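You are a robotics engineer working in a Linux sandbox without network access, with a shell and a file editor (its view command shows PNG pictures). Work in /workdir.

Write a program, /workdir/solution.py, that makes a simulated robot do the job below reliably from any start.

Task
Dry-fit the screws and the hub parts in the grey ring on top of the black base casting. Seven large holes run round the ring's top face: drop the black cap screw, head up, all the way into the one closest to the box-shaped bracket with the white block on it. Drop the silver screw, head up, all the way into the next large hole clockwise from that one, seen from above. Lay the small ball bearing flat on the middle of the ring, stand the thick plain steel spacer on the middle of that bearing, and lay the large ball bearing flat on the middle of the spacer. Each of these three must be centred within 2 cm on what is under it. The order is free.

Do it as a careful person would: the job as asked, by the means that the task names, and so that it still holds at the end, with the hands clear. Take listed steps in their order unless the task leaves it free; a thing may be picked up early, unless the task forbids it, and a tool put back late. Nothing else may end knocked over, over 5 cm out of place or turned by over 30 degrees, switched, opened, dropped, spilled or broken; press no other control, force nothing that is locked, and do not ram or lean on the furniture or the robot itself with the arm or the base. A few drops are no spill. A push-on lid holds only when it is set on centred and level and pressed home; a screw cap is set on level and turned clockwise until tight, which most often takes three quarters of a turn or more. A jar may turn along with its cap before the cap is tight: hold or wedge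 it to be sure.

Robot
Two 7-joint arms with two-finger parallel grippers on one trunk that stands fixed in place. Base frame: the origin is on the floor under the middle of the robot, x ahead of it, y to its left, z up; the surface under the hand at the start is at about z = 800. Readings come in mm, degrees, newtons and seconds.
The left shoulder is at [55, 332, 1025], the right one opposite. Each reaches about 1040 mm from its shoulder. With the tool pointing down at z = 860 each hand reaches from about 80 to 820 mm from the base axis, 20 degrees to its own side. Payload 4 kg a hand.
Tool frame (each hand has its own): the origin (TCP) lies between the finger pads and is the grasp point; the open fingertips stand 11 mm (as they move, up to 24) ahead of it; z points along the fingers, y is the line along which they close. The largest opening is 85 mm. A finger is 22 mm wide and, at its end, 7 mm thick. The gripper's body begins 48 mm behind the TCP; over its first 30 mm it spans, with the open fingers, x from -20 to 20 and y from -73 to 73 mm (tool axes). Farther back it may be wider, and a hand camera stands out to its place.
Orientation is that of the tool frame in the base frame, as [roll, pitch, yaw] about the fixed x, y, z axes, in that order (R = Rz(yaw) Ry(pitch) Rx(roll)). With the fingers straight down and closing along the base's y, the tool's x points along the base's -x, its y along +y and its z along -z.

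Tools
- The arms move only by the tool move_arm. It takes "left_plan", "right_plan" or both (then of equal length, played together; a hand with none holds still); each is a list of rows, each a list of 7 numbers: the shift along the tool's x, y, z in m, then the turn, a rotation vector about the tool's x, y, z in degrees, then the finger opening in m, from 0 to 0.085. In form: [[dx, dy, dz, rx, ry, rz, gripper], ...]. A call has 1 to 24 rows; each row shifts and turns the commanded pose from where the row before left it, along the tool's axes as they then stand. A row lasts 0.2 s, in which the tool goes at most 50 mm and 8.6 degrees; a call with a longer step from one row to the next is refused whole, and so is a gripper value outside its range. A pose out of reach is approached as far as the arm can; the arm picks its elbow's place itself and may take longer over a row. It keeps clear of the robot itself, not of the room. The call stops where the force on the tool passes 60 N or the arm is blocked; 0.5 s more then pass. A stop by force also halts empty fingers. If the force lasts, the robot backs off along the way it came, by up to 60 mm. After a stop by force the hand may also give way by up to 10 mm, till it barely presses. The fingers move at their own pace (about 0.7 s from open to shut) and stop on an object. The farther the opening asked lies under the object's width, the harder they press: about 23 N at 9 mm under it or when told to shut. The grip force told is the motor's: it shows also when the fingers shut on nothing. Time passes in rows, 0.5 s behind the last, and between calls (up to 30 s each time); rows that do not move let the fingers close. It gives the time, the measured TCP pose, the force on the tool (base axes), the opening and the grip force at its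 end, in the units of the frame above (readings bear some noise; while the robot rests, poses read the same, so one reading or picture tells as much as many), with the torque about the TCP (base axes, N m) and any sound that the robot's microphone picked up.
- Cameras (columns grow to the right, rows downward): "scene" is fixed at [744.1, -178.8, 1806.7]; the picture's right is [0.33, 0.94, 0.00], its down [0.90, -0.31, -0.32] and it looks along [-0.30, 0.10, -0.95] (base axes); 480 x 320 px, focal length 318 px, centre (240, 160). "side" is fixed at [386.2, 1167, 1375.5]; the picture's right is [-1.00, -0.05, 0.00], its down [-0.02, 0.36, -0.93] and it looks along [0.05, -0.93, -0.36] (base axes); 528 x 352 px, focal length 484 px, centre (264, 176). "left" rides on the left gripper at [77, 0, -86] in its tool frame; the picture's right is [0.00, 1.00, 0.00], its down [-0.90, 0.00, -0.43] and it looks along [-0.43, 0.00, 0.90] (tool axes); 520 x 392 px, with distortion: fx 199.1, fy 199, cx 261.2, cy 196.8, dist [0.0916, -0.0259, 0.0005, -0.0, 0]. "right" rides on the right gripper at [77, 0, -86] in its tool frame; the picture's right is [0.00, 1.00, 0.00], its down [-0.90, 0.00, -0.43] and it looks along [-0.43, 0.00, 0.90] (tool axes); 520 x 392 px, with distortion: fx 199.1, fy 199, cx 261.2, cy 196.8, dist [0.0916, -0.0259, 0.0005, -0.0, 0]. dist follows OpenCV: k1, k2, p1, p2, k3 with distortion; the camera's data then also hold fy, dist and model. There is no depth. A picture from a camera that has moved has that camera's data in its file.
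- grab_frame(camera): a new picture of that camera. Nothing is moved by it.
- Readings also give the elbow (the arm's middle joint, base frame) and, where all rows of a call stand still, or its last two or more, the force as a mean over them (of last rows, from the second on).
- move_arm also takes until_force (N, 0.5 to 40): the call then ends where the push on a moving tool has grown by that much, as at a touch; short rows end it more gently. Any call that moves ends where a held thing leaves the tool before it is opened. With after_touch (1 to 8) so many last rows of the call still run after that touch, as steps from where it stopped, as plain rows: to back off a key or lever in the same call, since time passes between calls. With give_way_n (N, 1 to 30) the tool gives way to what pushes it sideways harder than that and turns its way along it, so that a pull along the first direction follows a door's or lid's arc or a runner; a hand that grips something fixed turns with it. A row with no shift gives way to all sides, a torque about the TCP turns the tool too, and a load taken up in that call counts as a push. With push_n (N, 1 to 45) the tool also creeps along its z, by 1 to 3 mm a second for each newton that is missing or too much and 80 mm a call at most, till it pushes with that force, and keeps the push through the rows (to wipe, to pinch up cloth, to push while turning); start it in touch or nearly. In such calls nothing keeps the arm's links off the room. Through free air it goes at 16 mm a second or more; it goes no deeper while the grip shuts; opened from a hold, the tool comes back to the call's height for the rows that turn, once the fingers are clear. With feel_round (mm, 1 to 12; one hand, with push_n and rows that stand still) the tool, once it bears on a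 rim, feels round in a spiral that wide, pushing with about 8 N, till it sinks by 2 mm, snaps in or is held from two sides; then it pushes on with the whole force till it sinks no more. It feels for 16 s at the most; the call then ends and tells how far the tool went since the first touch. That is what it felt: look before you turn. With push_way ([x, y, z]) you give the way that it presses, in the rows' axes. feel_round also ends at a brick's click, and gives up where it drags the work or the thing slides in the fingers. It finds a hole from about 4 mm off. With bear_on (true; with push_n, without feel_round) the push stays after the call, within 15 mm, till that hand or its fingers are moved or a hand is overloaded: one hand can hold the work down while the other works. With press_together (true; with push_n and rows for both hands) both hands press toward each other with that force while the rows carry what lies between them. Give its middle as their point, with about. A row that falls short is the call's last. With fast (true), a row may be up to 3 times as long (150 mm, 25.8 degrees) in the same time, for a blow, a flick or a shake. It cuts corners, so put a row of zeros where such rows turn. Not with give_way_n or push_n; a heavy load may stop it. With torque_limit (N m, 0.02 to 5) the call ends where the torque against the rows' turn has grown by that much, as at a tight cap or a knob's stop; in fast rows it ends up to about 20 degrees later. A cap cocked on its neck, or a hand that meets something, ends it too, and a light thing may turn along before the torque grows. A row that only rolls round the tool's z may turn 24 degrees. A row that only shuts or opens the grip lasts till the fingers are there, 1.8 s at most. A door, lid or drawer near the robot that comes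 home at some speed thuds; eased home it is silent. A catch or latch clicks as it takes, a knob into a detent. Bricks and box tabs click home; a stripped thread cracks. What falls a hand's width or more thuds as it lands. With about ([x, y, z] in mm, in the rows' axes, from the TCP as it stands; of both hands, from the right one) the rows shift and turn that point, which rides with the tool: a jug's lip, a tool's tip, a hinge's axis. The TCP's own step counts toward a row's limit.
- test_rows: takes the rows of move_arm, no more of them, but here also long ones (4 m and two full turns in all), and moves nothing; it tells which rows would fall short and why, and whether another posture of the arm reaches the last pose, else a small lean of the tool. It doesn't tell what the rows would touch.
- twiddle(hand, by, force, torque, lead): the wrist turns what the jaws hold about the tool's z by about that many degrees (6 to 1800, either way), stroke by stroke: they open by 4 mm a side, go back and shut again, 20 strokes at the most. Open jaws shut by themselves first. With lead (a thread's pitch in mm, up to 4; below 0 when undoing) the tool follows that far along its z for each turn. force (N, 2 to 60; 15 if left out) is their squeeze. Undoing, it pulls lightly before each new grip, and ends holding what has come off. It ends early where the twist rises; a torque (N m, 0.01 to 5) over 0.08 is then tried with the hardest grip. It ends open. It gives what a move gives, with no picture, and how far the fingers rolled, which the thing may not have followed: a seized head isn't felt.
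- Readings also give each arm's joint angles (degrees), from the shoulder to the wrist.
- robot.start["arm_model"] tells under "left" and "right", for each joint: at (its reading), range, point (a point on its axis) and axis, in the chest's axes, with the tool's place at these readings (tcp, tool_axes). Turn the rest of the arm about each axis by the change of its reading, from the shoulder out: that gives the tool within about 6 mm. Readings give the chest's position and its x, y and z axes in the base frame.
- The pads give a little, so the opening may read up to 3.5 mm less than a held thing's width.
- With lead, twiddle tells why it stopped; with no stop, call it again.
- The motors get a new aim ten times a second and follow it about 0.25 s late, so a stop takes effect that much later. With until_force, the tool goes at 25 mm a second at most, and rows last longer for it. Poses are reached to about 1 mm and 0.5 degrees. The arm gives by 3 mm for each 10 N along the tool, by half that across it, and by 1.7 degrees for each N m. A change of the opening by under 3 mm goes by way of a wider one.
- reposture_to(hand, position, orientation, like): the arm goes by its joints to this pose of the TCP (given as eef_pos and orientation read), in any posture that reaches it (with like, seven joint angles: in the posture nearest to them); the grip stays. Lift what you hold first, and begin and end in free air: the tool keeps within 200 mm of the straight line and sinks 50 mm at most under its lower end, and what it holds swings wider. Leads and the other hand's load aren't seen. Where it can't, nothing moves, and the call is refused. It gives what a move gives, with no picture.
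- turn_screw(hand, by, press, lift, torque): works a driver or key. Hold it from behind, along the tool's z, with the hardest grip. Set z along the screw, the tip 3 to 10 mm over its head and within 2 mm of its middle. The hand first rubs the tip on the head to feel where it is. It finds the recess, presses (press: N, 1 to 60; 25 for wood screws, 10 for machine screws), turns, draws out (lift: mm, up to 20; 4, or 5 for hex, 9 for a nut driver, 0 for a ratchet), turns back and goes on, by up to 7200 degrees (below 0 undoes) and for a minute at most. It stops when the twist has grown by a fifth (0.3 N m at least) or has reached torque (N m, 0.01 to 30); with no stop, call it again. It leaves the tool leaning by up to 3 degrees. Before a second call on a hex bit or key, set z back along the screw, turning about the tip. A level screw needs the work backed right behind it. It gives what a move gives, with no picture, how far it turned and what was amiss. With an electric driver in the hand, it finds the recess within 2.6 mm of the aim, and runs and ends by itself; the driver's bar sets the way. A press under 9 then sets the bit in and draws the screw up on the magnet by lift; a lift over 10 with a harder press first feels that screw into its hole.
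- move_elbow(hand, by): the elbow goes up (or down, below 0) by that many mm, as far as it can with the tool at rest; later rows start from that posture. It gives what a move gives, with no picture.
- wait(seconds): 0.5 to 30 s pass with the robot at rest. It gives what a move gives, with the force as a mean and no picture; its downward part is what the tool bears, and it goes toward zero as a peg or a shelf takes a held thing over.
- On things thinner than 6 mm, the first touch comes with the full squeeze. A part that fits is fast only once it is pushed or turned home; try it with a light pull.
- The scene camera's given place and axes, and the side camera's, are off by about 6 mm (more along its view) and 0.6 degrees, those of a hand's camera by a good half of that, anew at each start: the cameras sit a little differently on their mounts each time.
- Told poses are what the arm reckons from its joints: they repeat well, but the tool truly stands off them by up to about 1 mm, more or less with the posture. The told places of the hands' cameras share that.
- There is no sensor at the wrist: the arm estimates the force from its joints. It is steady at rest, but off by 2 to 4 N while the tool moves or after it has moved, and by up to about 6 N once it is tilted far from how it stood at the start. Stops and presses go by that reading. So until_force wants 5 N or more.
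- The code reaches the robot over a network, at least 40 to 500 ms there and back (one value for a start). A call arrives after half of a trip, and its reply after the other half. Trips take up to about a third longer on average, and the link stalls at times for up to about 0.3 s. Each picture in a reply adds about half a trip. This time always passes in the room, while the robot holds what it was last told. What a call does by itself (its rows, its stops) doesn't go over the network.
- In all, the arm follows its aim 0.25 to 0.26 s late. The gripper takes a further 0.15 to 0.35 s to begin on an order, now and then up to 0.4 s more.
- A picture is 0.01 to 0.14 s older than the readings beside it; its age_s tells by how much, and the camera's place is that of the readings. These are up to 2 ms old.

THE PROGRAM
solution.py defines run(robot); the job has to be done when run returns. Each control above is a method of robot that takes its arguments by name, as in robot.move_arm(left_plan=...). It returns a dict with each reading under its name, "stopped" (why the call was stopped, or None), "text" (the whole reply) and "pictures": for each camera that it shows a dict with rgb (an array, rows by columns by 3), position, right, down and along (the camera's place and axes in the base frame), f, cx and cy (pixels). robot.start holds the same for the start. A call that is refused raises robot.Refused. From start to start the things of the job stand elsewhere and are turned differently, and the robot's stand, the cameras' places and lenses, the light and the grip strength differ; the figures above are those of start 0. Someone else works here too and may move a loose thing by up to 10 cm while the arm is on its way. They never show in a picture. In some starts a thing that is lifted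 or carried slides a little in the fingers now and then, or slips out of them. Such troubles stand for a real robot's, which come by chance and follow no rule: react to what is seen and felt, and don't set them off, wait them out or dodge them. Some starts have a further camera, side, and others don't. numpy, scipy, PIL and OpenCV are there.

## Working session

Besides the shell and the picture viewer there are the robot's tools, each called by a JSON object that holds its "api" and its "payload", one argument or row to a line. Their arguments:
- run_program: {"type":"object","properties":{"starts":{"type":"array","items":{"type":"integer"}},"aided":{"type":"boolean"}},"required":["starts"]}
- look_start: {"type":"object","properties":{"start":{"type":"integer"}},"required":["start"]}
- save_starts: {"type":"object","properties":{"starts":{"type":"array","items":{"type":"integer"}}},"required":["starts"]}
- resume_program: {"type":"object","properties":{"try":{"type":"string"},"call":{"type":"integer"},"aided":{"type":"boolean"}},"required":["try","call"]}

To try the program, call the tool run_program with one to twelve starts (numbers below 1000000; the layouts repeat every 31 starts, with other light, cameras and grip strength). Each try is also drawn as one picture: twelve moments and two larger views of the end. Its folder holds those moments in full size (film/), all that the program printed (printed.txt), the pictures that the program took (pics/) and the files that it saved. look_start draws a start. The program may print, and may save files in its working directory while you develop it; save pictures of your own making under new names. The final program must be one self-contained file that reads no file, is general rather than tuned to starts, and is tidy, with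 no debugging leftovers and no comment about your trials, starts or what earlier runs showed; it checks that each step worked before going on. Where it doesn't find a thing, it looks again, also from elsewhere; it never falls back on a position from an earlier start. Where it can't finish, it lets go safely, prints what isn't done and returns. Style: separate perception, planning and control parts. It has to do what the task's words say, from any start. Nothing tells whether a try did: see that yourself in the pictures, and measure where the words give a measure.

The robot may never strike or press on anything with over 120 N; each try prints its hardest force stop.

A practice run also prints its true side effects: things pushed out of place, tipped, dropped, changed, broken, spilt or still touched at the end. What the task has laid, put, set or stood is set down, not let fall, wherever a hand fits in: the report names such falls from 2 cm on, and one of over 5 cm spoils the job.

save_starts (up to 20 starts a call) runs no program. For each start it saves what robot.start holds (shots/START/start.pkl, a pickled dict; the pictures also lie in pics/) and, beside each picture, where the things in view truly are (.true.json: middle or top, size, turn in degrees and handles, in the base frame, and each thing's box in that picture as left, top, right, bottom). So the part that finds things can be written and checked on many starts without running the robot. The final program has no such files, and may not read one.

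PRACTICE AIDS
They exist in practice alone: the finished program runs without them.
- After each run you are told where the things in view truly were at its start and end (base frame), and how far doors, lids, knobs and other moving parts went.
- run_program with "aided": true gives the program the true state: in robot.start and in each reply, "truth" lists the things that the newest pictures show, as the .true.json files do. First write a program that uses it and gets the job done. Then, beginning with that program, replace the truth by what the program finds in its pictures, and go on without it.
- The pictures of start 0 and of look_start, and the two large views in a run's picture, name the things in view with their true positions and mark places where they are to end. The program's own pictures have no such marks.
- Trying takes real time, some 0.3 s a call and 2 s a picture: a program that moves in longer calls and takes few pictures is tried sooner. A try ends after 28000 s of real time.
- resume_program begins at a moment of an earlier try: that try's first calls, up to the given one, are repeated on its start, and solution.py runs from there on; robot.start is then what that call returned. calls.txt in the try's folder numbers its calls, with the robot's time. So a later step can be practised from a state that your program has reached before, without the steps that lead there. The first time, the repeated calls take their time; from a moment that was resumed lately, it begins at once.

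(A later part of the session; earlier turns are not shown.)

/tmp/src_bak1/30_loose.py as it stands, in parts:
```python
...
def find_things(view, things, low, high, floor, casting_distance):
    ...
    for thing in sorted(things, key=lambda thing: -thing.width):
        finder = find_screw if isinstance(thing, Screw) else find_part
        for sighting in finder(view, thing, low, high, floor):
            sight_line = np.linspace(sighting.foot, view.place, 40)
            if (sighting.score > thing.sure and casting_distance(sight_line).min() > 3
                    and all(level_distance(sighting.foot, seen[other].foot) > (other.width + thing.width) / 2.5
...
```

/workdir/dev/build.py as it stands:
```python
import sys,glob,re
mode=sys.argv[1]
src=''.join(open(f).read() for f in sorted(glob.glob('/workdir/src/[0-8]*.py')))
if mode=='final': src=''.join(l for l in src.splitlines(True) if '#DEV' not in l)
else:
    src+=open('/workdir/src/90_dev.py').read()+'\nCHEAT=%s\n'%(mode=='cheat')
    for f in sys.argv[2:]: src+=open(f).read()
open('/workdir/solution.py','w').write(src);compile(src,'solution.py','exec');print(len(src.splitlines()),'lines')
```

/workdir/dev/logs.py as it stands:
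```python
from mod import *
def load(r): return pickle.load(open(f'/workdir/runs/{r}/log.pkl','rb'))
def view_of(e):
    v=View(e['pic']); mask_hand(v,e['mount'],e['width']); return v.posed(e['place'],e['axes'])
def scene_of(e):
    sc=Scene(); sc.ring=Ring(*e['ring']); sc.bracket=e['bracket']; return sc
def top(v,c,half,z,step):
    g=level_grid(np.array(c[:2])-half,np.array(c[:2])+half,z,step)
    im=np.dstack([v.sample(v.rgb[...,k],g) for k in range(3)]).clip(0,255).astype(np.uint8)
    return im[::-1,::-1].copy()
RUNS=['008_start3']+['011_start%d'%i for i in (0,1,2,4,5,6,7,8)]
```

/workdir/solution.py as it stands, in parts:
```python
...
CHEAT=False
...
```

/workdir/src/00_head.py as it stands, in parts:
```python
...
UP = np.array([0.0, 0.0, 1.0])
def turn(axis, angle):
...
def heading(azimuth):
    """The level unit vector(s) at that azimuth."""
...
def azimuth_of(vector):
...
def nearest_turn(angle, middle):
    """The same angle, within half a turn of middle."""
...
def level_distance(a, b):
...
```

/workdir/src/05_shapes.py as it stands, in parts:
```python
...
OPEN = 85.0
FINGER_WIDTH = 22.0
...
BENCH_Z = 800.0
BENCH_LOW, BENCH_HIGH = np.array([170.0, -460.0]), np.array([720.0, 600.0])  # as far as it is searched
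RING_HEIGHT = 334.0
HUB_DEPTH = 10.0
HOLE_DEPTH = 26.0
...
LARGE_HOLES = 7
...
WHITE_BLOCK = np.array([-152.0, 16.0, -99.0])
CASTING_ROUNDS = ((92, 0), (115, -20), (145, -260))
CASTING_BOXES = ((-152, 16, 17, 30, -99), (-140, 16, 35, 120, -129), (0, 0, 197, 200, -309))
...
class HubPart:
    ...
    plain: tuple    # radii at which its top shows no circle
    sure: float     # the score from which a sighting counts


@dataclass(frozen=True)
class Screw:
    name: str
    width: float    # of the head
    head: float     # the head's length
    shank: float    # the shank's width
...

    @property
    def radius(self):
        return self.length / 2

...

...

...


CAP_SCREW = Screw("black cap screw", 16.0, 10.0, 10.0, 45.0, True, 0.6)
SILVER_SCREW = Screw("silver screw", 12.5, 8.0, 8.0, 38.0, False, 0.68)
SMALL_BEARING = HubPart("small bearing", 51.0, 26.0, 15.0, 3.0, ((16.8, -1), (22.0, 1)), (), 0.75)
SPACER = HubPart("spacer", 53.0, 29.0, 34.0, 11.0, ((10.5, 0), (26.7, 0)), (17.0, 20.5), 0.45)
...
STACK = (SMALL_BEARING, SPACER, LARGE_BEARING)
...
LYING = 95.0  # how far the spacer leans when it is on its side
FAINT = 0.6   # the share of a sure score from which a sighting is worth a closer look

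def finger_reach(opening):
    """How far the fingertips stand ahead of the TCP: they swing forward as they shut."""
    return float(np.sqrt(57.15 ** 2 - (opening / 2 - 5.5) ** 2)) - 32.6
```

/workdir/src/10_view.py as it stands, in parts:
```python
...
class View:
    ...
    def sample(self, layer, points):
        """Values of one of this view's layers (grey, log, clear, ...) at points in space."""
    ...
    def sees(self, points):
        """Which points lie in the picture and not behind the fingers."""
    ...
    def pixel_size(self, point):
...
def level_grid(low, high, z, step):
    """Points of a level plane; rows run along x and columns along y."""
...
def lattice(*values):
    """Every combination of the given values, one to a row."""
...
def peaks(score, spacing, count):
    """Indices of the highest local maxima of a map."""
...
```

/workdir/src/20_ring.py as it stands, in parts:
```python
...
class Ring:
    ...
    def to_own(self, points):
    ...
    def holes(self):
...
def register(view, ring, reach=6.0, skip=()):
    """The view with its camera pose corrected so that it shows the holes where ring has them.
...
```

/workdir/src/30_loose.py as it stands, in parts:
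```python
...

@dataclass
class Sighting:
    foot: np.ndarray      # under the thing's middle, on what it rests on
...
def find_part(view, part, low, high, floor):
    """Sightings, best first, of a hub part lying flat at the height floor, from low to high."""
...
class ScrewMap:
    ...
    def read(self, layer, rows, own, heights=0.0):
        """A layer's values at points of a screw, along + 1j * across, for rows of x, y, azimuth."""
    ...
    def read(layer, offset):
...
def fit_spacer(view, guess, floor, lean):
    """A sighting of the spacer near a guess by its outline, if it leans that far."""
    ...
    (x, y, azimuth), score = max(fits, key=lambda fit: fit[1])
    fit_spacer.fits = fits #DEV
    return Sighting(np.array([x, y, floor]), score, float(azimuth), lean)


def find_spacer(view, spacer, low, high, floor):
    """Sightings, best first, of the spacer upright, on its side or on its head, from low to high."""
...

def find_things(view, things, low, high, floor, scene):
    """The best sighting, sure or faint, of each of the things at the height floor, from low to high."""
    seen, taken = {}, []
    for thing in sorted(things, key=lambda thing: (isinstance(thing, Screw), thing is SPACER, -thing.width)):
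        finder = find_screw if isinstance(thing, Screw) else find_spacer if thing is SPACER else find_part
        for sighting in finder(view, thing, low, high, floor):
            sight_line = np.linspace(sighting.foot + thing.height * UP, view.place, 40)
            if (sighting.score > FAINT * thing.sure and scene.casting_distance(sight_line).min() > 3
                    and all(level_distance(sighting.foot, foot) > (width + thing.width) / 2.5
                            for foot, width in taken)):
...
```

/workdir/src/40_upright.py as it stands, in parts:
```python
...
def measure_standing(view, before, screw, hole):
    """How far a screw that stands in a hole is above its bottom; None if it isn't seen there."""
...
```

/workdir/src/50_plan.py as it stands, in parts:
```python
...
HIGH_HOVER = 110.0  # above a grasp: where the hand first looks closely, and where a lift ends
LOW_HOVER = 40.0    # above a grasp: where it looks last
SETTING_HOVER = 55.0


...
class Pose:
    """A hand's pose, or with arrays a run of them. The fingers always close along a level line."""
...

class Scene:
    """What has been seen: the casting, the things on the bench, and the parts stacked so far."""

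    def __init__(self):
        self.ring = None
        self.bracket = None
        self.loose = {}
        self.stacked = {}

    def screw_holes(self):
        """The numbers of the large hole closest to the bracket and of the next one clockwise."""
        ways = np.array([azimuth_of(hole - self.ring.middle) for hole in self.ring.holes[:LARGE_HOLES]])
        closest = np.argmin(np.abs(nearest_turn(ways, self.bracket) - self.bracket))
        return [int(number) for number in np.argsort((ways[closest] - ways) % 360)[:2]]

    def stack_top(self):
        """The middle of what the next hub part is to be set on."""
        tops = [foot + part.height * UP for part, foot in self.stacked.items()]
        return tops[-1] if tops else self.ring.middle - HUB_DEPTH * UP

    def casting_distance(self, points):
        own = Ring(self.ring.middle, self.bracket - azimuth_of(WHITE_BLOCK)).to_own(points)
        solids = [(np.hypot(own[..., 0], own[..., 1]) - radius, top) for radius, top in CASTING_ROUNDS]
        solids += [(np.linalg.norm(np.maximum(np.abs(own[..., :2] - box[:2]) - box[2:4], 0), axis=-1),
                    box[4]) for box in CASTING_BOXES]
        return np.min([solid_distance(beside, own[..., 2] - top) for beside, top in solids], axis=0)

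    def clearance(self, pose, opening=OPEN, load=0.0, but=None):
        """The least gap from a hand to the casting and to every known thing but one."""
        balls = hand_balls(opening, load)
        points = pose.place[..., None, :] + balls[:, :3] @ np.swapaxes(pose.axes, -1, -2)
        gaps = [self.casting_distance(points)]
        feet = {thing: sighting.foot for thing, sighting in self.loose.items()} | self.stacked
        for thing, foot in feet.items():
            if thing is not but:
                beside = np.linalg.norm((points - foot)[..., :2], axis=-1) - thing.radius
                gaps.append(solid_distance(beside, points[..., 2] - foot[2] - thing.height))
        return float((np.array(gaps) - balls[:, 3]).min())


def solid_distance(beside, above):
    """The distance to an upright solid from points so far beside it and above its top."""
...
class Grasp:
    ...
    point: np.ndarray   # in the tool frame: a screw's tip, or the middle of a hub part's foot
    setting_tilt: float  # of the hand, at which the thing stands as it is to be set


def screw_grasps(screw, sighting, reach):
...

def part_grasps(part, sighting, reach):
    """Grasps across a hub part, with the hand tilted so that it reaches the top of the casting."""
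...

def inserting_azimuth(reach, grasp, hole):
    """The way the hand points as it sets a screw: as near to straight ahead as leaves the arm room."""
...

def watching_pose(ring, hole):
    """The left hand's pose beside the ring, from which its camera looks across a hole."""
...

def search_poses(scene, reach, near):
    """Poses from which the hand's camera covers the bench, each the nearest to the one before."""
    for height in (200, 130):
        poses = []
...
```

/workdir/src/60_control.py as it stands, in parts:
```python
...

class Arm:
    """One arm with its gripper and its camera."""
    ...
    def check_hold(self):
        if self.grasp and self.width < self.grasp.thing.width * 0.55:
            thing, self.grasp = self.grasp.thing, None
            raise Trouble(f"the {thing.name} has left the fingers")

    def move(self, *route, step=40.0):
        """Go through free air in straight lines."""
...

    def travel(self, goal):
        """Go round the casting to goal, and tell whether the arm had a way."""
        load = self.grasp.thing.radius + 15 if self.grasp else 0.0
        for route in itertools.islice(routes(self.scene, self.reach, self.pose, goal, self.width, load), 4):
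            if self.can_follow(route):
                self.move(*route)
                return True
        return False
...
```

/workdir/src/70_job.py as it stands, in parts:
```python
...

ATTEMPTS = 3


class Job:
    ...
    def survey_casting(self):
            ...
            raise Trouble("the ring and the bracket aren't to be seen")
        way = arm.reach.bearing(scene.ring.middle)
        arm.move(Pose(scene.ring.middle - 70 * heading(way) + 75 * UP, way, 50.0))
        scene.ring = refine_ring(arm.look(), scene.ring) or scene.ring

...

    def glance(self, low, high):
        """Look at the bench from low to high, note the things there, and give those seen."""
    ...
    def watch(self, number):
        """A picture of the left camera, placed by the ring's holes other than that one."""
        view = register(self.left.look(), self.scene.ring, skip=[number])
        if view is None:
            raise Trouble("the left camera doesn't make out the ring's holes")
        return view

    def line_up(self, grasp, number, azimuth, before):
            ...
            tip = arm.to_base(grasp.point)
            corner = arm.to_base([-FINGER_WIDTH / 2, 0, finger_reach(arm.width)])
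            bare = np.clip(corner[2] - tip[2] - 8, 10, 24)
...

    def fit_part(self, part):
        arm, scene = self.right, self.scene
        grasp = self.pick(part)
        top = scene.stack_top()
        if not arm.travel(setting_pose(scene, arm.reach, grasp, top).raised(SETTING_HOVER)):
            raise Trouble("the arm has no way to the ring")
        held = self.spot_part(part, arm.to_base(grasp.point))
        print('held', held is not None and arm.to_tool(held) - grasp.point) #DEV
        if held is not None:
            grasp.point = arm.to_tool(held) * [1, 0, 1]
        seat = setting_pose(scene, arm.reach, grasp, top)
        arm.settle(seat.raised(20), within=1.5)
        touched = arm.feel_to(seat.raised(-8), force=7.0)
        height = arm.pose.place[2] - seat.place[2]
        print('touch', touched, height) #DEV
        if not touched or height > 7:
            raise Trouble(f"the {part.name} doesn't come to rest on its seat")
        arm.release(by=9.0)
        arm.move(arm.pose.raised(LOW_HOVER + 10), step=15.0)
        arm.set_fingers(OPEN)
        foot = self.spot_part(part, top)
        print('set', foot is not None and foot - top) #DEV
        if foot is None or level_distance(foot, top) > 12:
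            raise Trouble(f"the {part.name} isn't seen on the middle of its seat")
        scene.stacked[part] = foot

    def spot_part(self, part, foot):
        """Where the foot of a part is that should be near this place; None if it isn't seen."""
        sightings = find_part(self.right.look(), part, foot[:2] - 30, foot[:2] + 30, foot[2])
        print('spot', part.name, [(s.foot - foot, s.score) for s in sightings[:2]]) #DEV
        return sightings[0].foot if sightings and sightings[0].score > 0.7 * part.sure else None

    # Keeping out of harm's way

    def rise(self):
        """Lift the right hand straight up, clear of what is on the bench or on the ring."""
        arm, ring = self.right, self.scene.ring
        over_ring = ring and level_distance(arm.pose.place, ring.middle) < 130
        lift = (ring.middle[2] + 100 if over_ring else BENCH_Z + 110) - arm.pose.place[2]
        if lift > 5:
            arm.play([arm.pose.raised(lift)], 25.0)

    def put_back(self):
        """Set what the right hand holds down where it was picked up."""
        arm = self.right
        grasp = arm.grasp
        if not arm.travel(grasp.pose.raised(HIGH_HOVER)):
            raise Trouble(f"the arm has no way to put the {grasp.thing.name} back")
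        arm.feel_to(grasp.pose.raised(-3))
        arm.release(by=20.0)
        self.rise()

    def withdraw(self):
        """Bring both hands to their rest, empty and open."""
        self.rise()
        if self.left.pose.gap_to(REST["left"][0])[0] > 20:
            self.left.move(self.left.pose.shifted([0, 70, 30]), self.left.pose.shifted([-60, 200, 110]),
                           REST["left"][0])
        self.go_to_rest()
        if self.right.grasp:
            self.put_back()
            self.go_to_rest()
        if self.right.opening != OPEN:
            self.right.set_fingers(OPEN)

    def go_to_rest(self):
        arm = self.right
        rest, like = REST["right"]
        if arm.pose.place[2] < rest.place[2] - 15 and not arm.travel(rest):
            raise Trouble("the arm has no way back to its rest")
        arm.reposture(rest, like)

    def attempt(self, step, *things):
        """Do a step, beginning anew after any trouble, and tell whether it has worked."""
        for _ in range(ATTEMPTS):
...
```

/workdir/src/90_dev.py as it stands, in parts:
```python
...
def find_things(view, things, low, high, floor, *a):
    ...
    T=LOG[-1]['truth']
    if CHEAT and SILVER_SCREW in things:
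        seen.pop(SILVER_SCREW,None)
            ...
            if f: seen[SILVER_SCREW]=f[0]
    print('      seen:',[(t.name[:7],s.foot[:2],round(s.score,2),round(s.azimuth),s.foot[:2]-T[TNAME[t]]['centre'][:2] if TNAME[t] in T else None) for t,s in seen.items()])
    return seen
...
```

```bash
cd /workdir && python - <<'E'
s=open('src/30_loose.py').read()
a=s.index('def find_spacer'); b=s.index('def find_things')
s=s[:a]+'''def warm_spots(view, low, high, z):
    """The middles of patches as large as the spacer that are warmer in tint than the bench."""
    step = 2.0
    grid = level_grid(low - 50, high + 50, z, step)
    warmth = np.clip(128 + 200 * view.sample(view.warmth, grid), 0, 255)
    warm = np.clip((warmth - cv2.medianBlur(warmth.astype(np.uint8), 71)) / 16, 0, 1) * view.sees(grid)
    span = np.arange(-60, 61, step)
    radius = np.hypot(span[:, None], span)
    body, margin = np.float32(radius < 25), np.float32((radius > 44) & (radius < 60))
    spots = cv2.filter2D(np.float32(warm), -1, body / body.sum() - 1.5 * margin / margin.sum())
    return [grid[index] for index in peaks(cv2.blur(spots, (5, 5)) - 0.2, 25, 4)]


def find_fallen_spacer(view, spacer, low, high, floor):
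    """Like find_part, for a spacer that may also lie on its side or stand on its head."""
    sightings = find_part(view, spacer, low, high, floor)
    for spot in warm_spots(view, low, high, floor + 0.7 * spacer.height):
        upright, lying, on_head = (fit_spacer(view, spot, floor, lean) for lean in (0.0, LYING, 180.0))
        here = [other for other in sightings if level_distance(other.foot, spot) < spacer.width]
        if lying.score > max(upright.score, on_head.score) + 0.05 and lying.score > FAINT * spacer.sure:
            sightings = [other for other in sightings if other not in here or lying.score < spacer.sure]
            sightings.append(lying)
        elif on_head.score > upright.score and all(other.score < spacer.sure for other in here):
            sightings.append(on_head)
    return sorted(sightings, key=lambda sighting: -sighting.score)


'''+s[b:]
s=s.replace('''    return Sighting(np.array([x, y, floor]), score, float(azimuth), lean)''','''    return Sighting(np.array([x, y, floor]), 2 * score - 1.05, float(azimuth), lean)''')
s=s.replace('''    fit_spacer.fits = fits #DEV
''','')
s=s.replace('''@dataclass
class Sighting''','''@dataclass(eq=False)
class Sighting''')
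s=s.replace('''        finder = find_screw if isinstance(thing, Screw) else find_spacer if thing is SPACER else find_part
''','''        finder = find_screw if isinstance(thing, Screw) else find_part
        if thing is SPACER and thing in scene.last_held:
            finder = find_fallen_spacer
''')
open('src/30_loose.py','w').write(s)

s=open('src/50_plan.py').read()
s=s.replace('''SETTING_HOVER = 55.0
''','''SETTING_HOVER = 45.0  # above its seat: how high a hub part comes in over the screws' heads
''')
a=s.index('class Scene'); b=s.index('def solid_distance')
s=s[:a]+'''class Scene:
    """What is known of the casting and the things."""

    def __init__(self):
        self.ring = None
        self.bracket = None
        self.loose = {}      # sightings of the things that are still to be fetched
        self.fitted = {}     # the feet of those that are in place
        self.last_held = {}  # where the hand last had a thing

    def screw_holes(self):
        """The numbers of the large hole closest to the bracket and of the next one clockwise."""
        ways = np.array([azimuth_of(hole - self.ring.middle) for hole in self.ring.holes[:LARGE_HOLES]])
        closest = np.argmin(np.abs(nearest_turn(ways, self.bracket) - self.bracket))
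        return [int(number) for number in np.argsort((ways[closest] - ways) % 360)[:2]]

    def stack_top(self):
        """The middle of what the next hub part is to be set on."""
        tops = [self.fitted[part] + part.height * UP for part in STACK if part in self.fitted]
        return tops[-1] if tops else self.ring.middle - HUB_DEPTH * UP

    def casting_distance(self, points, floor=BENCH_Z):
        """The distance from points to those parts of the casting that rise well above floor."""
        own = Ring(self.ring.middle, self.bracket - azimuth_of(WHITE_BLOCK)).to_own(points)
        solids = [(np.hypot(own[..., 0], own[..., 1]) - radius, top) for radius, top in CASTING_ROUNDS]
        solids += [(np.linalg.norm(np.maximum(np.abs(own[..., :2] - box[:2]) - box[2:4], 0), axis=-1),
                    box[4]) for box in CASTING_BOXES]
        sunk = [100 * (self.ring.middle[2] + top < floor + 15) for _, top in solids]
        return np.min([solid_distance(beside, own[..., 2] - top + by)
                       for (beside, top), by in zip(solids, sunk)], axis=0)

    def clearance(self, pose, opening=OPEN, load=0.0, but=None, floor=BENCH_Z):
        """The least gap from a hand to the casting and to every thing but one, above floor."""
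        balls = hand_balls(opening, load)
        points = pose.place[..., None, :] + balls[:, :3] @ np.swapaxes(pose.axes, -1, -2)
        gaps = [self.casting_distance(points, floor)]
        solids = [(foot, thing.width / 2, thing.length) if isinstance(thing, Screw)
                  else (foot, thing.radius, thing.height) for thing, foot in self.fitted.items()]
        solids += [(seen.foot, thing.radius, 2 * thing.radius if seen.lean else thing.height)
                   for thing, seen in self.loose.items() if thing is not but]
        for foot, radius, height in solids:
            if foot[2] + height > floor + 6:
                beside = np.linalg.norm((points - foot)[..., :2], axis=-1) - radius
                gaps.append(solid_distance(beside, points[..., 2] - foot[2] - height))
        return float((np.array(gaps) - balls[:, 3]).min())


'''+s[b:]
a=s.index('def part_grasps'); b=s.index('def inserting_azimuth')
s=s[:a]+'''def foot_in_hand(part, tilt):
    """Where in the tool frame a hand of that tilt has the foot of a part that it holds upright."""
    corner = np.array([-FINGER_WIDTH / 2, 0, finger_reach(part.width)])
    return corner + np.array([(50 - tilt) / 4, 0, -part.grip_low]) @ Pose(corner, 0.0, tilt).axes


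def part_grasps(part, sighting, reach):
    """Grasps across a hub part, with the hand tilted so that it reaches the top of the casting."""
    on_head = sighting.lean > 0
    for twist in range(-140, 141, 10):
        for tilt in (54.0, 62.0) if on_head else (30.0, 38.0, 46.0, 54.0):
            point = foot_in_hand(part, tilt)
            pose = pose_bringing(point, sighting.foot, reach.bearing(sighting.foot) + twist, tilt)
            yield (Grasp(part, pose, min(OPEN, part.width + 24), point, tilt, on_head),
                   1.5 * tilt + 0.15 * abs(twist))


def lying_grasps(part, sighting, reach):
    """Grasps of the spacer on its side, from either end, with the camera low so that it can swing up."""
    middle = sighting.foot + (part.radius - 1) * UP
    for on_head, lean in ((False, LYING), (True, 180 - LYING)):
        way = sighting.azimuth + 180 * on_head
        for azimuth in {nearest_turn(way, reach.bearing(middle) + twist) for twist in (-15, 15)}:
            for tilt in (54.0, 62.0, 70.0):
                point = foot_in_hand(part, tilt)
                end = middle - turn("z", azimuth) @ turn("y", lean) @ UP * part.height / 2
                pose = pose_bringing(point, end, azimuth, tilt - lean)
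                yield Grasp(part, pose, OPEN, point, tilt, on_head), abs(tilt - 60) + 200 * on_head


def setting_pose(scene, reach, grasp):
    """The pose at which a held hub part stands on the stack."""
    return pose_bringing(grasp.point, scene.stack_top(), reach.bearing(scene.ring.middle), grasp.setting_tilt)


def plan_grasps(scene, reach, thing, sighting, near=None):
    """Clear grasps within reach with their costs, best first; a turn away from the pose near costs."""
    is_screw = isinstance(thing, Screw)
    grasps = screw_grasps if is_screw else lying_grasps if sighting.lean == LYING else part_grasps
    clearance = functools.partial(scene.clearance, but=thing, floor=sighting.foot[2])
    ranked = []
    for grasp, cost in grasps(thing, sighting, reach):
        hover = grasp.pose.raised(hover_height(grasp.pose))
        margin = ease = min(reach.margin(grasp.pose), reach.margin(hover))
        if not is_screw:
            margin = min(ease, reach.margin(setting_pose(scene, reach, grasp).raised(SETTING_HOVER)))
        room = min(clearance(grasp.pose, grasp.opening),
                   clearance(grasp.pose.raised(LOW_HOVER).line_to(hover, 35, 9)))
        if margin > 0 and room > 1:
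            cost += 3 * max(0, 30 - room) + 2 * max(0, 20 - margin) + 0.3 * max(0, 60 - ease)
            ranked.append((grasp, cost + (near.gap_to(grasp.pose)[1] if near else 0)))
    return sorted(ranked, key=lambda entry: entry[1])


def hover_height(pose):
    return HIGH_HOVER if pose.place[2] < BENCH_Z + RING_HEIGHT - 20 else LOW_HOVER + 10


def laying_poses(scene, reach, grasp):
    """Poses, best first, that lay down a spacer held the wrong way so that its top end can be grasped."""
    ranked = []
    for x, y, azimuth in lattice((290, 350), range(-240, 161, 100), range(0, 360, 45)):
        lying = Sighting(np.array([x, y, BENCH_Z]), 1.0, azimuth, LYING)
        choices = plan_grasps(scene, reach, SPACER, lying)
        regrasp = min((cost for other, cost in choices if not other.on_head), default=None)
        if regrasp is not None:
            ranked += [(other.pose, cost + regrasp + np.dot(grasp.pose.gap_to(other.pose), (0.05, 0.05)))
                       for other, cost in choices if other.on_head and other.setting_tilt == grasp.setting_tilt
                       and scene.clearance(other.pose, load=2 * SPACER.radius) > 5]
    return [pose for pose, _ in sorted(ranked, key=lambda entry: entry[1])]


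'''+s[b:]
s=s.replace('''    setting_tilt: float  # of the hand, at which the thing stands as it is to be set
''','''    setting_tilt: float  # of the hand, at which the thing stands as it is to be set
    on_head: bool = False  # whether the spacer is then upside down
''')
s=s.replace('''def search_poses''','''def overlooking_pose(reach, top):
    """The pose from which the hand's camera looks down on the ring and on a place in its middle."""
    way = reach.bearing(top)
    return Pose(top - 70 * heading(way) + 75 * UP, way, 50.0)


def search_poses''')
open('src/50_plan.py','w').write(s)

s=open('src/60_control.py').read()
s=s.replace('''class Arm:''','''class Slip(Trouble):
    """A held thing has left the fingers."""


class Arm:''')
s=s.replace('''        if self.grasp and self.width < self.grasp.thing.width * 0.55:
            thing, self.grasp = self.grasp.thing, None
            raise Trouble(f"the {thing.name} has left the fingers")
''','''        if self.grasp:
            thing = self.grasp.thing
            self.scene.last_held[thing] = self.pose.place
            if self.width < 0.85 * thing.width - 4:
                self.grasp = None
                raise Slip(f"the {thing.name} has slipped out of the fingers")
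''')
s=s.replace('''    def travel(self, goal):
        """Go round the casting to goal, and tell whether the arm had a way."""''','''    def travel(self, goal, *beyond):
        """Go round the casting to goal, then straight on, and tell whether the arm had a way."""''')
s=s.replace('''            if self.can_follow(route):
                self.move(*route)
''','''            if self.can_follow(route + beyond):
                self.move(*route, *beyond)
''')
s=s.replace("def move(self, *route, step=40.0)","def move(self, *route, step=45.0)")
open('src/60_control.py','w').write(s)
E
grep -n "left the tool" -B2 -A2 runs/011_start[0128]/dev.txt runs/013_start2/dev.txt | cut -c1-150 | sed 's/ F \[.*//' | head -50
```

```text
runs/011_start0/dev.txt-127-   #108 t202 move R 1 [456.3, 136.1, 833.3] w 54.1
runs/011_start0/dev.txt-128-   #109 t204 move R 5 [454.6, 135.3, 944.0] w 54.1
runs/011_start0/dev.txt:129:   #111 t207 move R 18 [526.5, -27.7, 1242.4] w 0.0
runs/011_start0/dev.txt-130-Trouble: the spacer has left the fingers.
runs/011_start0/dev.txt-131-   #113 t210 move R 8 [399.0, -277.8, 1259.6] w 0.0
--
runs/011_start1/dev.txt-90-   #76 t153 move R 1 [343.1, 2.2, 826.0] w 49.6
runs/011_start1/dev.txt-91-   #77 t154 move R 5 [342.8, 1.6, 936.7] w 49.6
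runs/011_start1/dev.txt:92:   #79 t156 move R 16 [389.0, -61.4, 1099.6] w 0.0
runs/011_start1/dev.txt-93-Trouble: the small bearing has left the fingers.
runs/011_start1/dev.txt-94-   #81 t159 move R 7 [400.1, -279.8, 1260.3] w 0.0
--
runs/011_start1/dev.txt-143-   #122 t224 move R 1 [239.6, -52.1, 834.8] w 53.5
runs/011_start1/dev.txt-144-   #123 t226 move R 5 [239.1, -50.7, 944.5] w 43.2
runs/011_start1/dev.txt:145:   #125 t227 move R 22 [239.3, -51.6, 943.9] w 0.0
runs/011_start1/dev.txt-146-Trouble: the spacer has left the fingers.
runs/011_start1/dev.txt-147-   #127 t232 move R 17 [401.1, -278.8, 1260.0] w 0.0
--
runs/011_start2/dev.txt-89-   #75 t169 move R 8 [328.0, -13.7, 826.9] w 74.8
runs/011_start2/dev.txt-90-   #76 t171 move R 1 [328.1, -13.5, 826.6] w 52.0
runs/011_start2/dev.txt:91:   #77 t173 move R 5 [327.8, -13.1, 936.9] w 0.0
runs/011_start2/dev.txt-92-Trouble: the small bearing has left the fingers.
runs/011_start2/dev.txt-93-   #79 t177 move R 11 [398.5, -279.4, 1259.7] w 0.0
--
runs/011_start2/dev.txt-141-   #119 t251 move R 8 [243.3, -13.1, 833.8] w 77.2
runs/011_start2/dev.txt-142-   #120 t253 move R 1 [243.3, -13.3, 833.8] w 53.6
runs/011_start2/dev.txt:143:   #121 t255 move R 5 [243.4, -13.0, 944.9] w 0.0
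runs/011_start2/dev.txt-144-Trouble: the spacer has left the fingers.
runs/011_start2/dev.txt-145-   #123 t260 move R 16 [400.6, -280.3, 1260.9] w 0.0
--
runs/011_start2/dev.txt-163-   #139 t294 move R 1 [240.9, -19.1, 834.7] w 52.8
runs/011_start2/dev.txt-164-   #140 t296 move R 5 [239.8, -18.9, 944.6] w 52.8
runs/011_start2/dev.txt:165:   #142 t300 move R 21 [490.7, -143.4, 1244.3] w 0.0
runs/011_start2/dev.txt-166-Trouble: the spacer has left the fingers.
runs/011_start2/dev.txt-167-   #144 t302 move R 5 [398.5, -278.8, 1260.6] w 0.0
--
runs/011_start2/dev.txt-188-   #163 t340 move R 1 [402.8, -101.8, 834.3] w 53.2
runs/011_start2/dev.txt-189-   #164 t341 move R 5 [403.2, -101.6, 944.9] w 53.2
runs/011_start2/dev.txt:190:   #166 t344 move R 16 [426.0, -258.3, 1210.1] w 0.0
runs/011_start2/dev.txt-191-Trouble: the spacer has left the fingers.
runs/011_start2/dev.txt-192-   #168 t346 move R 3 [399.8, -278.2, 1258.0] w 0.0
--
runs/011_start8/dev.txt-103-   #88 t174 move R 8 [370.6, -109.8, 826.9] w 74.8
runs/011_start8/dev.txt-104-   #89 t176 move R 1 [370.6, -109.8, 826.9] w 52.0
runs/011_start8/dev.txt:105:   #90 t178 move R 5 [368.3, -110.6, 937.4] w 0.0
runs/011_start8/dev.txt-106-Trouble: the small bearing has left the fingers.
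runs/011_start8/dev.txt-107-   #92 t181 move R 10 [400.1, -281.1, 1258.6] w 0.0
--
runs/011_start8/dev.txt-183-   #155 t280 move R 8 [361.9, 381.6, 818.9] w 85.2
runs/011_start8/dev.txt-184-   #156 t282 move R 1 [361.8, 381.7, 820.0] w 79.2
```

```bash
cd /workdir && python - <<'E'
s=open('src/05_shapes.py').read()
s=s.replace('''    sure: float     # the score from which a sighting counts


@dataclass(frozen=True)
class Screw''','''    sure: float     # the score from which a sighting counts

    def fills(self, opening):
        return self.width - 4 < opening < 2 * self.radius + 2.5


@dataclass(frozen=True)
class Screw''')
s=s.replace('''    @property
    def radius(self):''','''    def fills(self, opening):
        return abs(opening - self.width) < 2.1

    @property
    def radius(self):''')
s=s.replace('''    return float(np.sqrt(57.15 ** 2 - (opening / 2 - 5.5) ** 2)) - 32.6
''','''    return float(np.sqrt(57.15 ** 2 - (opening / 2 - 5.5) ** 2)) - 32.6


def finger_corner(opening):
    """The point midway between the fingertips' corners that are lowest when the hand is tilted up."""
    return np.array([-FINGER_WIDTH / 2, 0, finger_reach(opening)])
''')
open('src/05_shapes.py','w').write(s)
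s=open('src/50_plan.py').read()
s=s.replace("    corner = np.array([-FINGER_WIDTH / 2, 0, finger_reach(part.width)])\n","    corner = finger_corner(part.width)\n")
s=s.replace('''    def casting_distance(self''','''    def is_over_ring(self, place):
        return (place is not None and self.ring is not None and place[2] > self.ring.middle[2] - 20
                and level_distance(place, self.ring.middle) < 200)

    def casting_distance(self''')
s=s.replace("grasp.pose.raised(hover_height(grasp.pose))","hover_pose(scene, grasp)")
s=s.replace('''def hover_height(pose):
    return HIGH_HOVER if pose.place[2] < BENCH_Z + RING_HEIGHT - 20 else LOW_HOVER + 10


''','')
s=s.replace('''def setting_pose(''','''def hover_pose(scene, grasp):
    return grasp.pose.raised(LOW_HOVER + 5 if scene.is_over_ring(grasp.pose.place) else HIGH_HOVER)


def setting_pose(''')
s=s.replace('''def inserting_azimuth''','''def climbing_pose(ring, goal):
    """Where a load ends its climb, still over bare bench, before it crosses to a pose over the ring."""
    return Pose(np.append(ring.middle[:2] + [-320, 20], goal.place[2] + 30), goal.azimuth, min(goal.tilt, 50.0))


def inserting_azimuth''')
open('src/50_plan.py','w').write(s)

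s=open('src/70_job.py').read()
s=s.replace('''ATTEMPTS = 3
''','''TROUBLES = 4  # how often a step may go wrong
SLIPS = 12    # and how often, besides, its thing may slip out of the fingers
''')
s=s.replace('''        way = arm.reach.bearing(scene.ring.middle)
        arm.move(Pose(scene.ring.middle - 70 * heading(way) + 75 * UP, way, 50.0))
''','''        arm.move(overlooking_pose(arm.reach, scene.ring.middle))
''')
a=s.index('    def glance'); b=s.index('    def watch')
s=s[:a]+'''    def glance(self, things, low, high, *floors):
        """Look for things from low to high, and give all sightings.

        Those that are sure, or that bear out an earlier one, are noted in the scene.
        """
        view, scene = self.right.look(), self.scene
        seen = find_things(view, things, low, high, floors, scene)
        for thing, sighting in seen.items():
            known = scene.loose.get(thing)
            if sighting.score > thing.sure or known and level_distance(known.foot, sighting.foot) < 25:
                scene.loose[thing] = sighting
        return seen

    def glance_round(self, thing, place, distance):
        """Look at the ring, if place is on it, or else at the bench; give the thing's sighting."""
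        scene = self.scene
        if scene.is_over_ring(place):
            middle = scene.ring.middle
            seen = self.glance([thing], middle[:2] - 95, middle[:2] + 95, middle[2], scene.stack_top()[2])
        else:
            seen = self.glance(self.undone, np.maximum(place[:2] - distance, BENCH_LOW),
                               np.minimum(place[:2] + distance, BENCH_HIGH), BENCH_Z)
        return seen.get(thing)

    def search(self, thing):
        """Look from one place after another until the thing is seen, or else take the best guess."""
        arm, scene = self.right, self.scene
        last = scene.loose.pop(thing, None)
        faint = []
        for pose in search_poses(scene, arm.reach, last.foot if last else scene.last_held.get(thing)):
            if arm.travel(pose):
                faint.append(self.glance_round(thing, pose.place, 420))
                if thing in scene.loose:
                    return
        if not any(faint):
            raise Trouble(f"the {thing.name} isn't to be seen")
        scene.loose[thing] = max(filter(None, faint), key=lambda sighting: sighting.score)

    def close_in(self, thing):
        """Come down over a thing, looking again at each stage, and give the grasp that is left."""
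        arm, scene = self.right, self.scene
        near = None
        if thing not in scene.loose:
            self.search(thing)
        for _ in range(10):
            grasps = [grasp for grasp, _ in plan_grasps(scene, arm.reach, thing, scene.loose[thing], near)]
            if not grasps:
                del scene.loose[thing]
                raise Trouble(f"no grasp of the {thing.name} is clear and within reach")
            goal = grasps[0].pose
            off, swing = level_distance(arm.pose.place, goal.place), arm.pose.gap_to(goal)[1]
            height = arm.pose.place[2] - goal.place[2]
            if off < 12 and swing < 10 and height < LOW_HOVER + 10:
                return grasps[0]
            if off < 30 and swing < 25 and height < HIGH_HOVER + 20:
                arm.move(goal.raised(LOW_HOVER), step=25.0)
            else:
                self.rise()
                if not any(arm.travel(hover_pose(scene, grasp)) for grasp in grasps[:12]):
                    del scene.loose[thing]
                    raise Trouble(f"the arm has no way to the {thing.name}")
            near = arm.pose
            if self.glance_round(thing, scene.loose[thing].foot, 140) is not scene.loose[thing]:
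                self.rise()
                self.search(thing)
                near = None
        raise Trouble(f"the {thing.name} isn't seen twice in the same place")

    def pick(self, thing):
        arm = self.right
        grasp = self.close_in(thing)
        arm.opening = grasp.opening
        arm.settle(grasp.pose.raised(LOW_HOVER - 10), within=1.2)
        arm.feel_to(grasp.pose, force=8.0)
        if arm.pose.place[2] > grasp.pose.place[2] + 3.5:
            raise Trouble(f"the fingers met something on their way down to the {thing.name}")
        arm.set_fingers(0.0)
        if not thing.fills(arm.width):
            width = arm.width
            arm.set_fingers(grasp.opening)
            raise Trouble(f"the fingers shut to {width:.0f} mm, which isn't the {thing.name}'s width")
        arm.grasp = grasp
        del self.scene.loose[thing]
        arm.move(hover_pose(self.scene, grasp), step=25.0)
        return grasp

    def bring_over_ring(self, hover, *beyond):
        arm, scene = self.right, self.scene
        if scene.is_over_ring(arm.pose.place):
            arm.move(arm.pose.raised(max(hover.place[2] - arm.pose.place[2], 0)), hover, *beyond, step=25.0)
        elif not (arm.travel(climbing_pose(scene.ring, hover), hover, *beyond) or arm.travel(hover, *beyond)):
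            raise Trouble("the arm has no way to the ring")

    def set_down(self, poses):
        """Set what the right hand holds down at the first of the poses that it has a way to."""
        arm = self.right
        for pose in poses:
            if arm.travel(pose.raised(HIGH_HOVER), pose.raised(LOW_HOVER)):
                arm.feel_to(pose.raised(-8))
                arm.release(by=20.0)
                self.rise()
                arm.set_fingers(OPEN)
                return
        raise Trouble(f"the arm has no way to set the {arm.grasp.thing.name} down")

    # Screws

    def fit_screw(self, screw):
        arm, scene = self.right, self.scene
        number = scene.screw_holes()[0 if screw is CAP_SCREW else 1]
        if not (scene.is_over_ring(scene.last_held.get(screw)) and self.feels_seated(screw, number)):
            if not self.drop_in(self.pick(screw), number) and not self.feels_seated(screw, number):
                raise Trouble(f"the {screw.name} isn't at the bottom of its hole")
        scene.fitted[screw] = scene.ring.holes[number] - HOLE_DEPTH * UP

    def drop_in(self, grasp, number):
        """Put a held screw into its hole and let go; tell whether it is seen to stand at the bottom."""
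        arm, scene = self.right, self.scene
        hole = scene.ring.holes[number]
        azimuth = inserting_azimuth(arm.reach, grasp, hole)
        ready = Pose(hole - 90 * heading(azimuth) + 120 * UP, azimuth, grasp.setting_tilt)
        self.bring_over_ring(ready)
        watching = watching_pose(scene.ring, hole)
        self.left.move(watching.shifted([-60, 200, 110]), watching.shifted([0, 70, 30]), watching)
        before = self.left.calibrate()
        self.insert(grasp, number, azimuth, before)
        arm.release(by=16.0)
        arm.move(arm.pose.raised(35), ready, step=25.0)
        height = measure_standing(self.watch(number), before, grasp.thing, scene.ring.holes[number])
        print('standing', height, measure_standing.contrast) #DEV
        return height is not None and height < 4

    def feels_seated(self, screw, number):
        """Press lightly on where a screw's head should be, and tell whether it is all the way down."""
        arm = self.right
        hole = self.scene.ring.holes[number]
        seat = pose_bringing(finger_corner(0), hole + (screw.length - HOLE_DEPTH) * UP, 0.0, 50.0)
        arm.set_fingers(0.0)
        arm.move(seat.raised(HOLE_DEPTH + 40), seat.raised(HOLE_DEPTH + 5), step=25.0)
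        arm.feel_to(seat.raised(-9))
        height = arm.pose.place[2] - seat.place[2]
        print('felt', height) #DEV
        self.withdraw()
        return abs(height) < 4.5

'''+s[b:]
s=s.replace('''        view = register(self.left.look(), self.scene.ring, skip=[number])
        if view is None:
            raise Trouble("the left camera doesn't make out the ring's holes")
        return view
''','''        view = self.left.look()
        if register(view, self.scene.ring, skip=[number]) is None: print('Trouble? no register') #DEV
        return register(view, self.scene.ring, skip=[number]) or view
''')
s=s.replace("arm.to_base([-FINGER_WIDTH / 2, 0, finger_reach(arm.width)])","arm.to_base(finger_corner(arm.width))")
a=s.index('    def fit_part'); b=s.index('    def spot_part')
s=s[:a]+'''    def fit_part(self, part):
        arm, scene = self.right, self.scene
        if scene.is_over_ring(scene.last_held.get(part)):
            arm.move(overlooking_pose(arm.reach, scene.stack_top() + part.height * UP))
            if self.looks_seated(part):
                return
        grasp = self.pick(part)
        if grasp.on_head:
            self.set_down(laying_poses(scene, arm.reach, grasp)[:12])
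            grasp = self.pick(part)
        if grasp.on_head:
            raise Trouble(f"the {part.name} can't be grasped by its top end")
        self.stack(grasp)
        if not self.looks_seated(part):
            raise Trouble(f"the {part.name} isn't seen on the middle of its seat")

    def stack(self, grasp):
        """Lower a held hub part onto the stack till it touches, and let go."""
        arm, scene, part = self.right, self.scene, grasp.thing
        seat = setting_pose(scene, arm.reach, grasp)
        self.bring_over_ring(seat.raised(SETTING_HOVER), seat.raised(20))
        held = self.spot_part(part, arm.to_base(grasp.point))
        print('held', held is not None and arm.to_tool(held) - grasp.point) #DEV
        if held is not None:
            grasp.point = arm.to_tool(held) * [1, 0, 1]
            seat = setting_pose(scene, arm.reach, grasp)
        if level_distance(arm.pose.place, seat.place) > 2.5:
            arm.settle(seat.raised(20), within=1.5)
        touched = arm.feel_to(seat.raised(-12), force=7.0)
        print('touch', touched, arm.pose.place[2] - seat.place[2]) #DEV
        if not touched or arm.pose.place[2] > seat.place[2] + 15:
            raise Trouble(f"the {part.name} doesn't come to rest on its seat")
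        arm.release(by=9.0)
        arm.move(arm.pose.raised(LOW_HOVER + 5), step=15.0)
        arm.set_fingers(OPEN)

    def looks_seated(self, part):
        """Tell whether a part is seen on the middle of the stack, and if so note it there."""
        top = self.scene.stack_top()
        foot = self.spot_part(part, top)
        print('set', foot is not None and foot - top) #DEV
        if foot is None or level_distance(foot, top) > 15:
            return False
        self.scene.loose.pop(part, None)
        self.scene.fitted[part] = foot
        return True

'''+s[b:]
a=s.index('    def rise'); 
s=s[:a]+'''    def rise(self):
        """Lift the right hand straight up, clear of what is on the bench or on the ring."""
        arm, scene = self.right, self.scene
        floor = scene.stack_top()[2] - 20 if scene.is_over_ring(arm.pose.place) else BENCH_Z
        lift = floor + 110 - arm.pose.place[2]
        if lift > 5:
            arm.play([arm.pose.raised(lift)], 25.0)

    def withdraw(self):
        """Bring both hands to their rest, empty and open."""
        self.rise()
        if self.left.pose.gap_to(REST["left"][0])[0] > 20:
            self.left.move(self.left.pose.shifted([0, 70, 30]), self.left.pose.shifted([-60, 200, 110]),
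                           REST["left"][0])
        self.go_to_rest()
        if self.right.grasp:
            self.set_down([self.right.grasp.pose])
            self.go_to_rest()
        if self.right.opening != OPEN:
            self.right.set_fingers(OPEN)

    def go_to_rest(self):
        arm = self.right
        rest, like = REST["right"]
        if arm.pose.gap_to(rest)[0] > 20 and not (self.scene.bracket is None or arm.travel(rest)):
            raise Trouble("the arm has no way back to its rest")
        arm.reposture(rest, like)

    def attempt(self, step, *things):
        """Do a step, beginning anew after any trouble, and tell whether it has worked."""
        troubles = slips = 0
        while troubles < TROUBLES and slips < SLIPS:
            try:
                self.withdraw()
                step(*things)
                return True
            except (Trouble, self.robot.Refused) as trouble:
                print(f"Trouble: {trouble}.")
                slips += isinstance(trouble, Slip)
                troubles += not isinstance(trouble, Slip)
        return False

    def work(self):
        self.unfold()
        if not self.attempt(self.survey_casting):
            return
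        for screw in (SILVER_SCREW, CAP_SCREW):
            if self.attempt(self.fit_screw, screw):
                self.undone.remove(screw)
        for part in STACK:
            if not self.attempt(self.fit_part, part):
                break
            self.undone.remove(part)


def run(robot):
    job = Job(robot)
    try:
        job.work()
        job.attempt(job.withdraw)
    except (Trouble, robot.Refused) as trouble:
        print(f"Trouble: {trouble}.")
    if job.undone:
        print("Not fitted:", ", ".join(thing.name for thing in job.undone))
    else:
        print("Both screws and the three hub parts are fitted.")
'''
open('src/70_job.py','w').write(s)

s=open('src/50_plan.py').read()
s=s.replace('''    """Poses from which the hand's camera covers the bench, each the nearest to the one before."""
''','''    """Poses from which to look for a thing last known at near, each the nearest to the one before."""
    if scene.is_over_ring(near):
        yield overlooking_pose(reach, scene.stack_top() + 30 * UP)
    if near is None:
        near = (BENCH_LOW + BENCH_HIGH) / 2
''')
open('src/50_plan.py','w').write(s)

s=open('src/30_loose.py').read()
s=s.replace('''def find_things(view, things, low, high, floor, scene):
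    """The best sighting, sure or faint, of each of the things at the height floor, from low to high."""''','''def find_things(view, things, low, high, floors, scene):
    """The best sighting, sure or faint, of each of the things on one of the floors, from low to high."""''')
s=s.replace('''        for sighting in finder(view, thing, low, high, floor):
''','''        sightings = [sighting for floor in floors for sighting in finder(view, thing, low, high, floor)]
        for sighting in sorted(sightings, key=lambda sighting: -sighting.score):
''')
open('src/30_loose.py','w').write(s)

s=open('src/90_dev.py').read()
a=s.index('    if CHEAT and'); b=s.index("    print('      seen:'")
s=s[:a]+s[b:]
s=s.replace("round(s.azimuth),s.foot[:2]-T","round(s.azimuth),int(s.lean),s.foot[:2]-T").replace("(t.name[:7],s.foot[:2],","(t.name[:7],s.foot,")
open('src/90_dev.py','w').write(s)
E
cat > dev/ev_all.py <<'E'
import sys; sys.path.insert(0,'/workdir/dev')
from logs import *
TN={v:k for k,v in NAMES.items()}
ims=[];sc_true={t:[] for t in STACK};sc_false={t:[] for t in STACK}
for r in sys.argv[1:]:
  for i,e in enumerate(load(r)):
    if 'glance' not in e['who']: continue
    v=view_of(e); sc=scene_of(e)
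    for t in STACK:
        f=find_part(v,t,BENCH_LOW,BENCH_HIGH,800.)
        T=e['truth'].get(TN[t]); c=np.array(T['centre']) if T else np.zeros(3)
        hit=[s for s in f if level_distance(s.foot,c)<25]
        sc_false[t]+=[(round(s.score,2),r[4:],i,s.foot[:2].round()) for s in f if level_distance(s.foot,c)>25 and sc.casting_distance(np.linspace(s.foot+t.height*UP,v.place,40)).min()>3][:1]
        if T and c[2]<850 and v.sees(c+(t.radius+6)*heading(np.arange(0,360,45))).all(): sc_true[t].append((round(hit[0].score,2) if hit else 0,r[4:],i,round(v.pixel_size(c),1)))
for t in STACK:
    print(t.name,len(sc_true[t]),'true',sorted(sc_true[t])[:6]); print('  false',sorted(sc_false[t],key=lambda f:-f[0])[:4])
E
python dev/build.py dev; python dev/ev_all.py 008_start3 011_start{0,1,2} > /tmp/o1 & python dev/ev_all.py 011_start{4,5,6,7,8} > /tmp/o2; wait; cat /tmp/o1 /tmp/o2| sed 's/array//g; s/start//g; s/np.float64//g'
```

```text
1583 lines
small bearing 18 true [(0.97, '0', 19, (0.9)), (0.98, '0', 17, (1.5)), (0.98, '0', 18, (1.2)), (0.98, '1', 2, (1.7)), (0.98, '1', 18, (0.9)), (0.98, '2', 2, (1.7))]
  false [(0.87, '0', 30, ([338., 300.])), (0.78, '1', 17, ([598.,  85.])), (0.71, '1', 3, ([600.,  85.])), (0.71, '1', 20, ([600.,  84.]))]
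spacer 27 true [(0.56, '1', 26, (1.2)), (0.56, '2', 30, (1.2)), (0.58, '0', 25, (1.2)), (0.58, '1', 30, (1.2)), (0.59, '2', 26, (1.2)), (0.61, '0', 22, (1.2))]
  false [(0.4, '2', 25, ([506., -35.])), (0.36, '2', 33, ([504., -34.])), (0.35, '2', 3, ([511., -30.])), (0.34, '1', 3, ([724., 184.]))]
large bearing 25 true [(0.99, '0', 2, (1.4)), (0.99, '0', 15, (1.4)), (0.99, '0', 25, (1.3)), (0.99, '0', 29, (1.1)), (0.99, '0', 30, (0.8)), (0.99, '1', 34, (1.2))]
  false [(0.58, '3', 21, ([688., 189.])), (0.58, '0', 2, ([463., 143.])), (0.57, '0', 15, ([463., 143.])), (0.53, '1', 20, ([364., 292.]))]
small bearing 21 true [(0.61, '7', 9, (1.2)), (0.98, '4', 2, (1.7)), (0.98, '4', 16, (0.9)), (0.98, '6', 17, (1.6)), (0.98, '6', 18, (1.2)), (0.98, '6', 19, (0.8))]
  false [(0.85, '6', 27, ([399.,  16.])), (0.77, '6', 26, ([399.,  16.])), (0.72, '5', 3, ([602.,  36.])), (0.7, '4', 26, ([438., 242.]))]
spacer 30 true [(0.51, '7', 2, (1.6)), (0.53, '7', 15, (1.6)), (0.53, '8', 24, (1.4)), (0.55, '6', 15, (1.4)), (0.56, '6', 2, (1.4)), (0.56, '8', 19, (1.4))]
  false [(0.51, '5', 16, ([508., -82.])), (0.4, '4', 20, ([508., -84.])), (0.4, '6', 16, ([556., -34.])), (0.38, '7', 3, ([726., 237.]))]
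large bearing 39 true [(0.99, '4', 2, (1.4)), (0.99, '4', 19, (1.4)), (0.99, '4', 20, (1.3)), (0.99, '4', 25, (1.2)), (0.99, '4', 26, (0.8)), (0.99, '5', 2, (1.5))]
  false [(0.6, '6', 22, ([343., 238.])), (0.58, '6', 23, ([344., 235.])), (0.57, '5', 20, ([ 288., -319.])), (0.57, '8', 31, ([332., 260.]))]
```

```bash
cd /workdir && python - <<'E'
s=open('src/30_loose.py').read()
s=s.replace('''            sight_line = np.linspace(sighting.foot + thing.height * UP, view.place, 40)
            if (sighting.score > FAINT * thing.sure and scene.casting_distance(sight_line).min() > 3
''','''            gaps = scene.casting_distance(np.linspace(sighting.foot, view.place, 40), sighting.foot[2])
            if (sighting.score > FAINT * thing.sure and gaps.min() > 3
''')
open('src/30_loose.py','w').write(s)
E
sed -i 's/(), 0.75)/(), 0.88)/; s/^FAINT = 0.6 /FAINT = 0.65/' src/05_shapes.py; sed -i 's/0.7 \* part.sure/FAINT * part.sure/' src/70_job.py; grep -h "^spot" runs/011*/dev.txt | sed 's/(\[[^]]*\])//g' | awk '{print $2,$4,$5,$6,$7}' | sort | tr '\n' ';' | sed 's/[][(),]//g'; python dev/build.py dev
```

```text
large  0.9813369512557983  0.230520099401474;large  0.9840758442878723  0.26212581992149353;large  0.9847630858421326  0.2518620789051056;large  0.985675036907196  0.2440716177225113;large  0.9863975644111633  0.25153329968452454;large  0.9887369275093079  0.20503680408000946;large  0.9889979362487793  0.22493357956409454;large  0.9896765947341919  0.3076512813568115;large  0.9898757338523865  0.25418466329574585;large  0.9907153844833374  0.27550673484802246;large  0.9907810688018799  0.20481814444065094;large  0.9911493062973022  0.2253025323152542;large  0.9919929504394531  0.2883259057998657;large  0.9930111169815063  0.2760116457939148;small  0.9744826555252075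  0.2766871452331543;small  0.9760591983795166  0.30008798837661743;small  0.9777937531471252  0.2314593642950058;small  0.9821471571922302  0.2945656180381775;small  0.9824223518371582  0.26819705963134766;small  0.982437014579773  0.25698578357696533;small  0.982798159122467  0.29447850584983826;small  0.9837608337402344  0.32021909952163696;small  0.984586775302887  0.2419998049736023;small  0.9877476692199707  0.27827373147010803;small  0.9885761737823486  0.23190443217754364;small  0.9887497425079346  0.32508423924446106;small  0.988948404788971  0.2523358464241028;small  0.9893540143966675  0.27688688039779663;small  0.9899109601974487  0.24515166878700256;small  0.9921045303344727  0.26310378313064575;spacer 0.4051399230957031  0.16192422807216644 ;spacer 0.44309335947036743  0.18027737736701965 ;spacer 0.48392558097839355  0.1371997743844986 ;spacer 0.505884051322937  0.1419840008020401 ;spacer 0.5603828430175781  0.13899005949497223 ;spacer 0.5717898607254028  0.1501169353723526 ;spacer 0.5837693214416504  0.18684400618076324 ;spacer 0.5930492281913757  0.2073681801557541 ;spacer 0.6120843291282654  0.19482770562171936 ;spacer 0.7069774866104126  0.18208499252796173 ;spacer 0.7211733460426331  0.18338382244110107 ;spacer 0.7318082451820374  0.20871016383171082 ;spacer 0.7433562874794006  0.2152618020772934 ;spacer 0.7509233951568604  0.16495925188064575 ;1583 lines
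```

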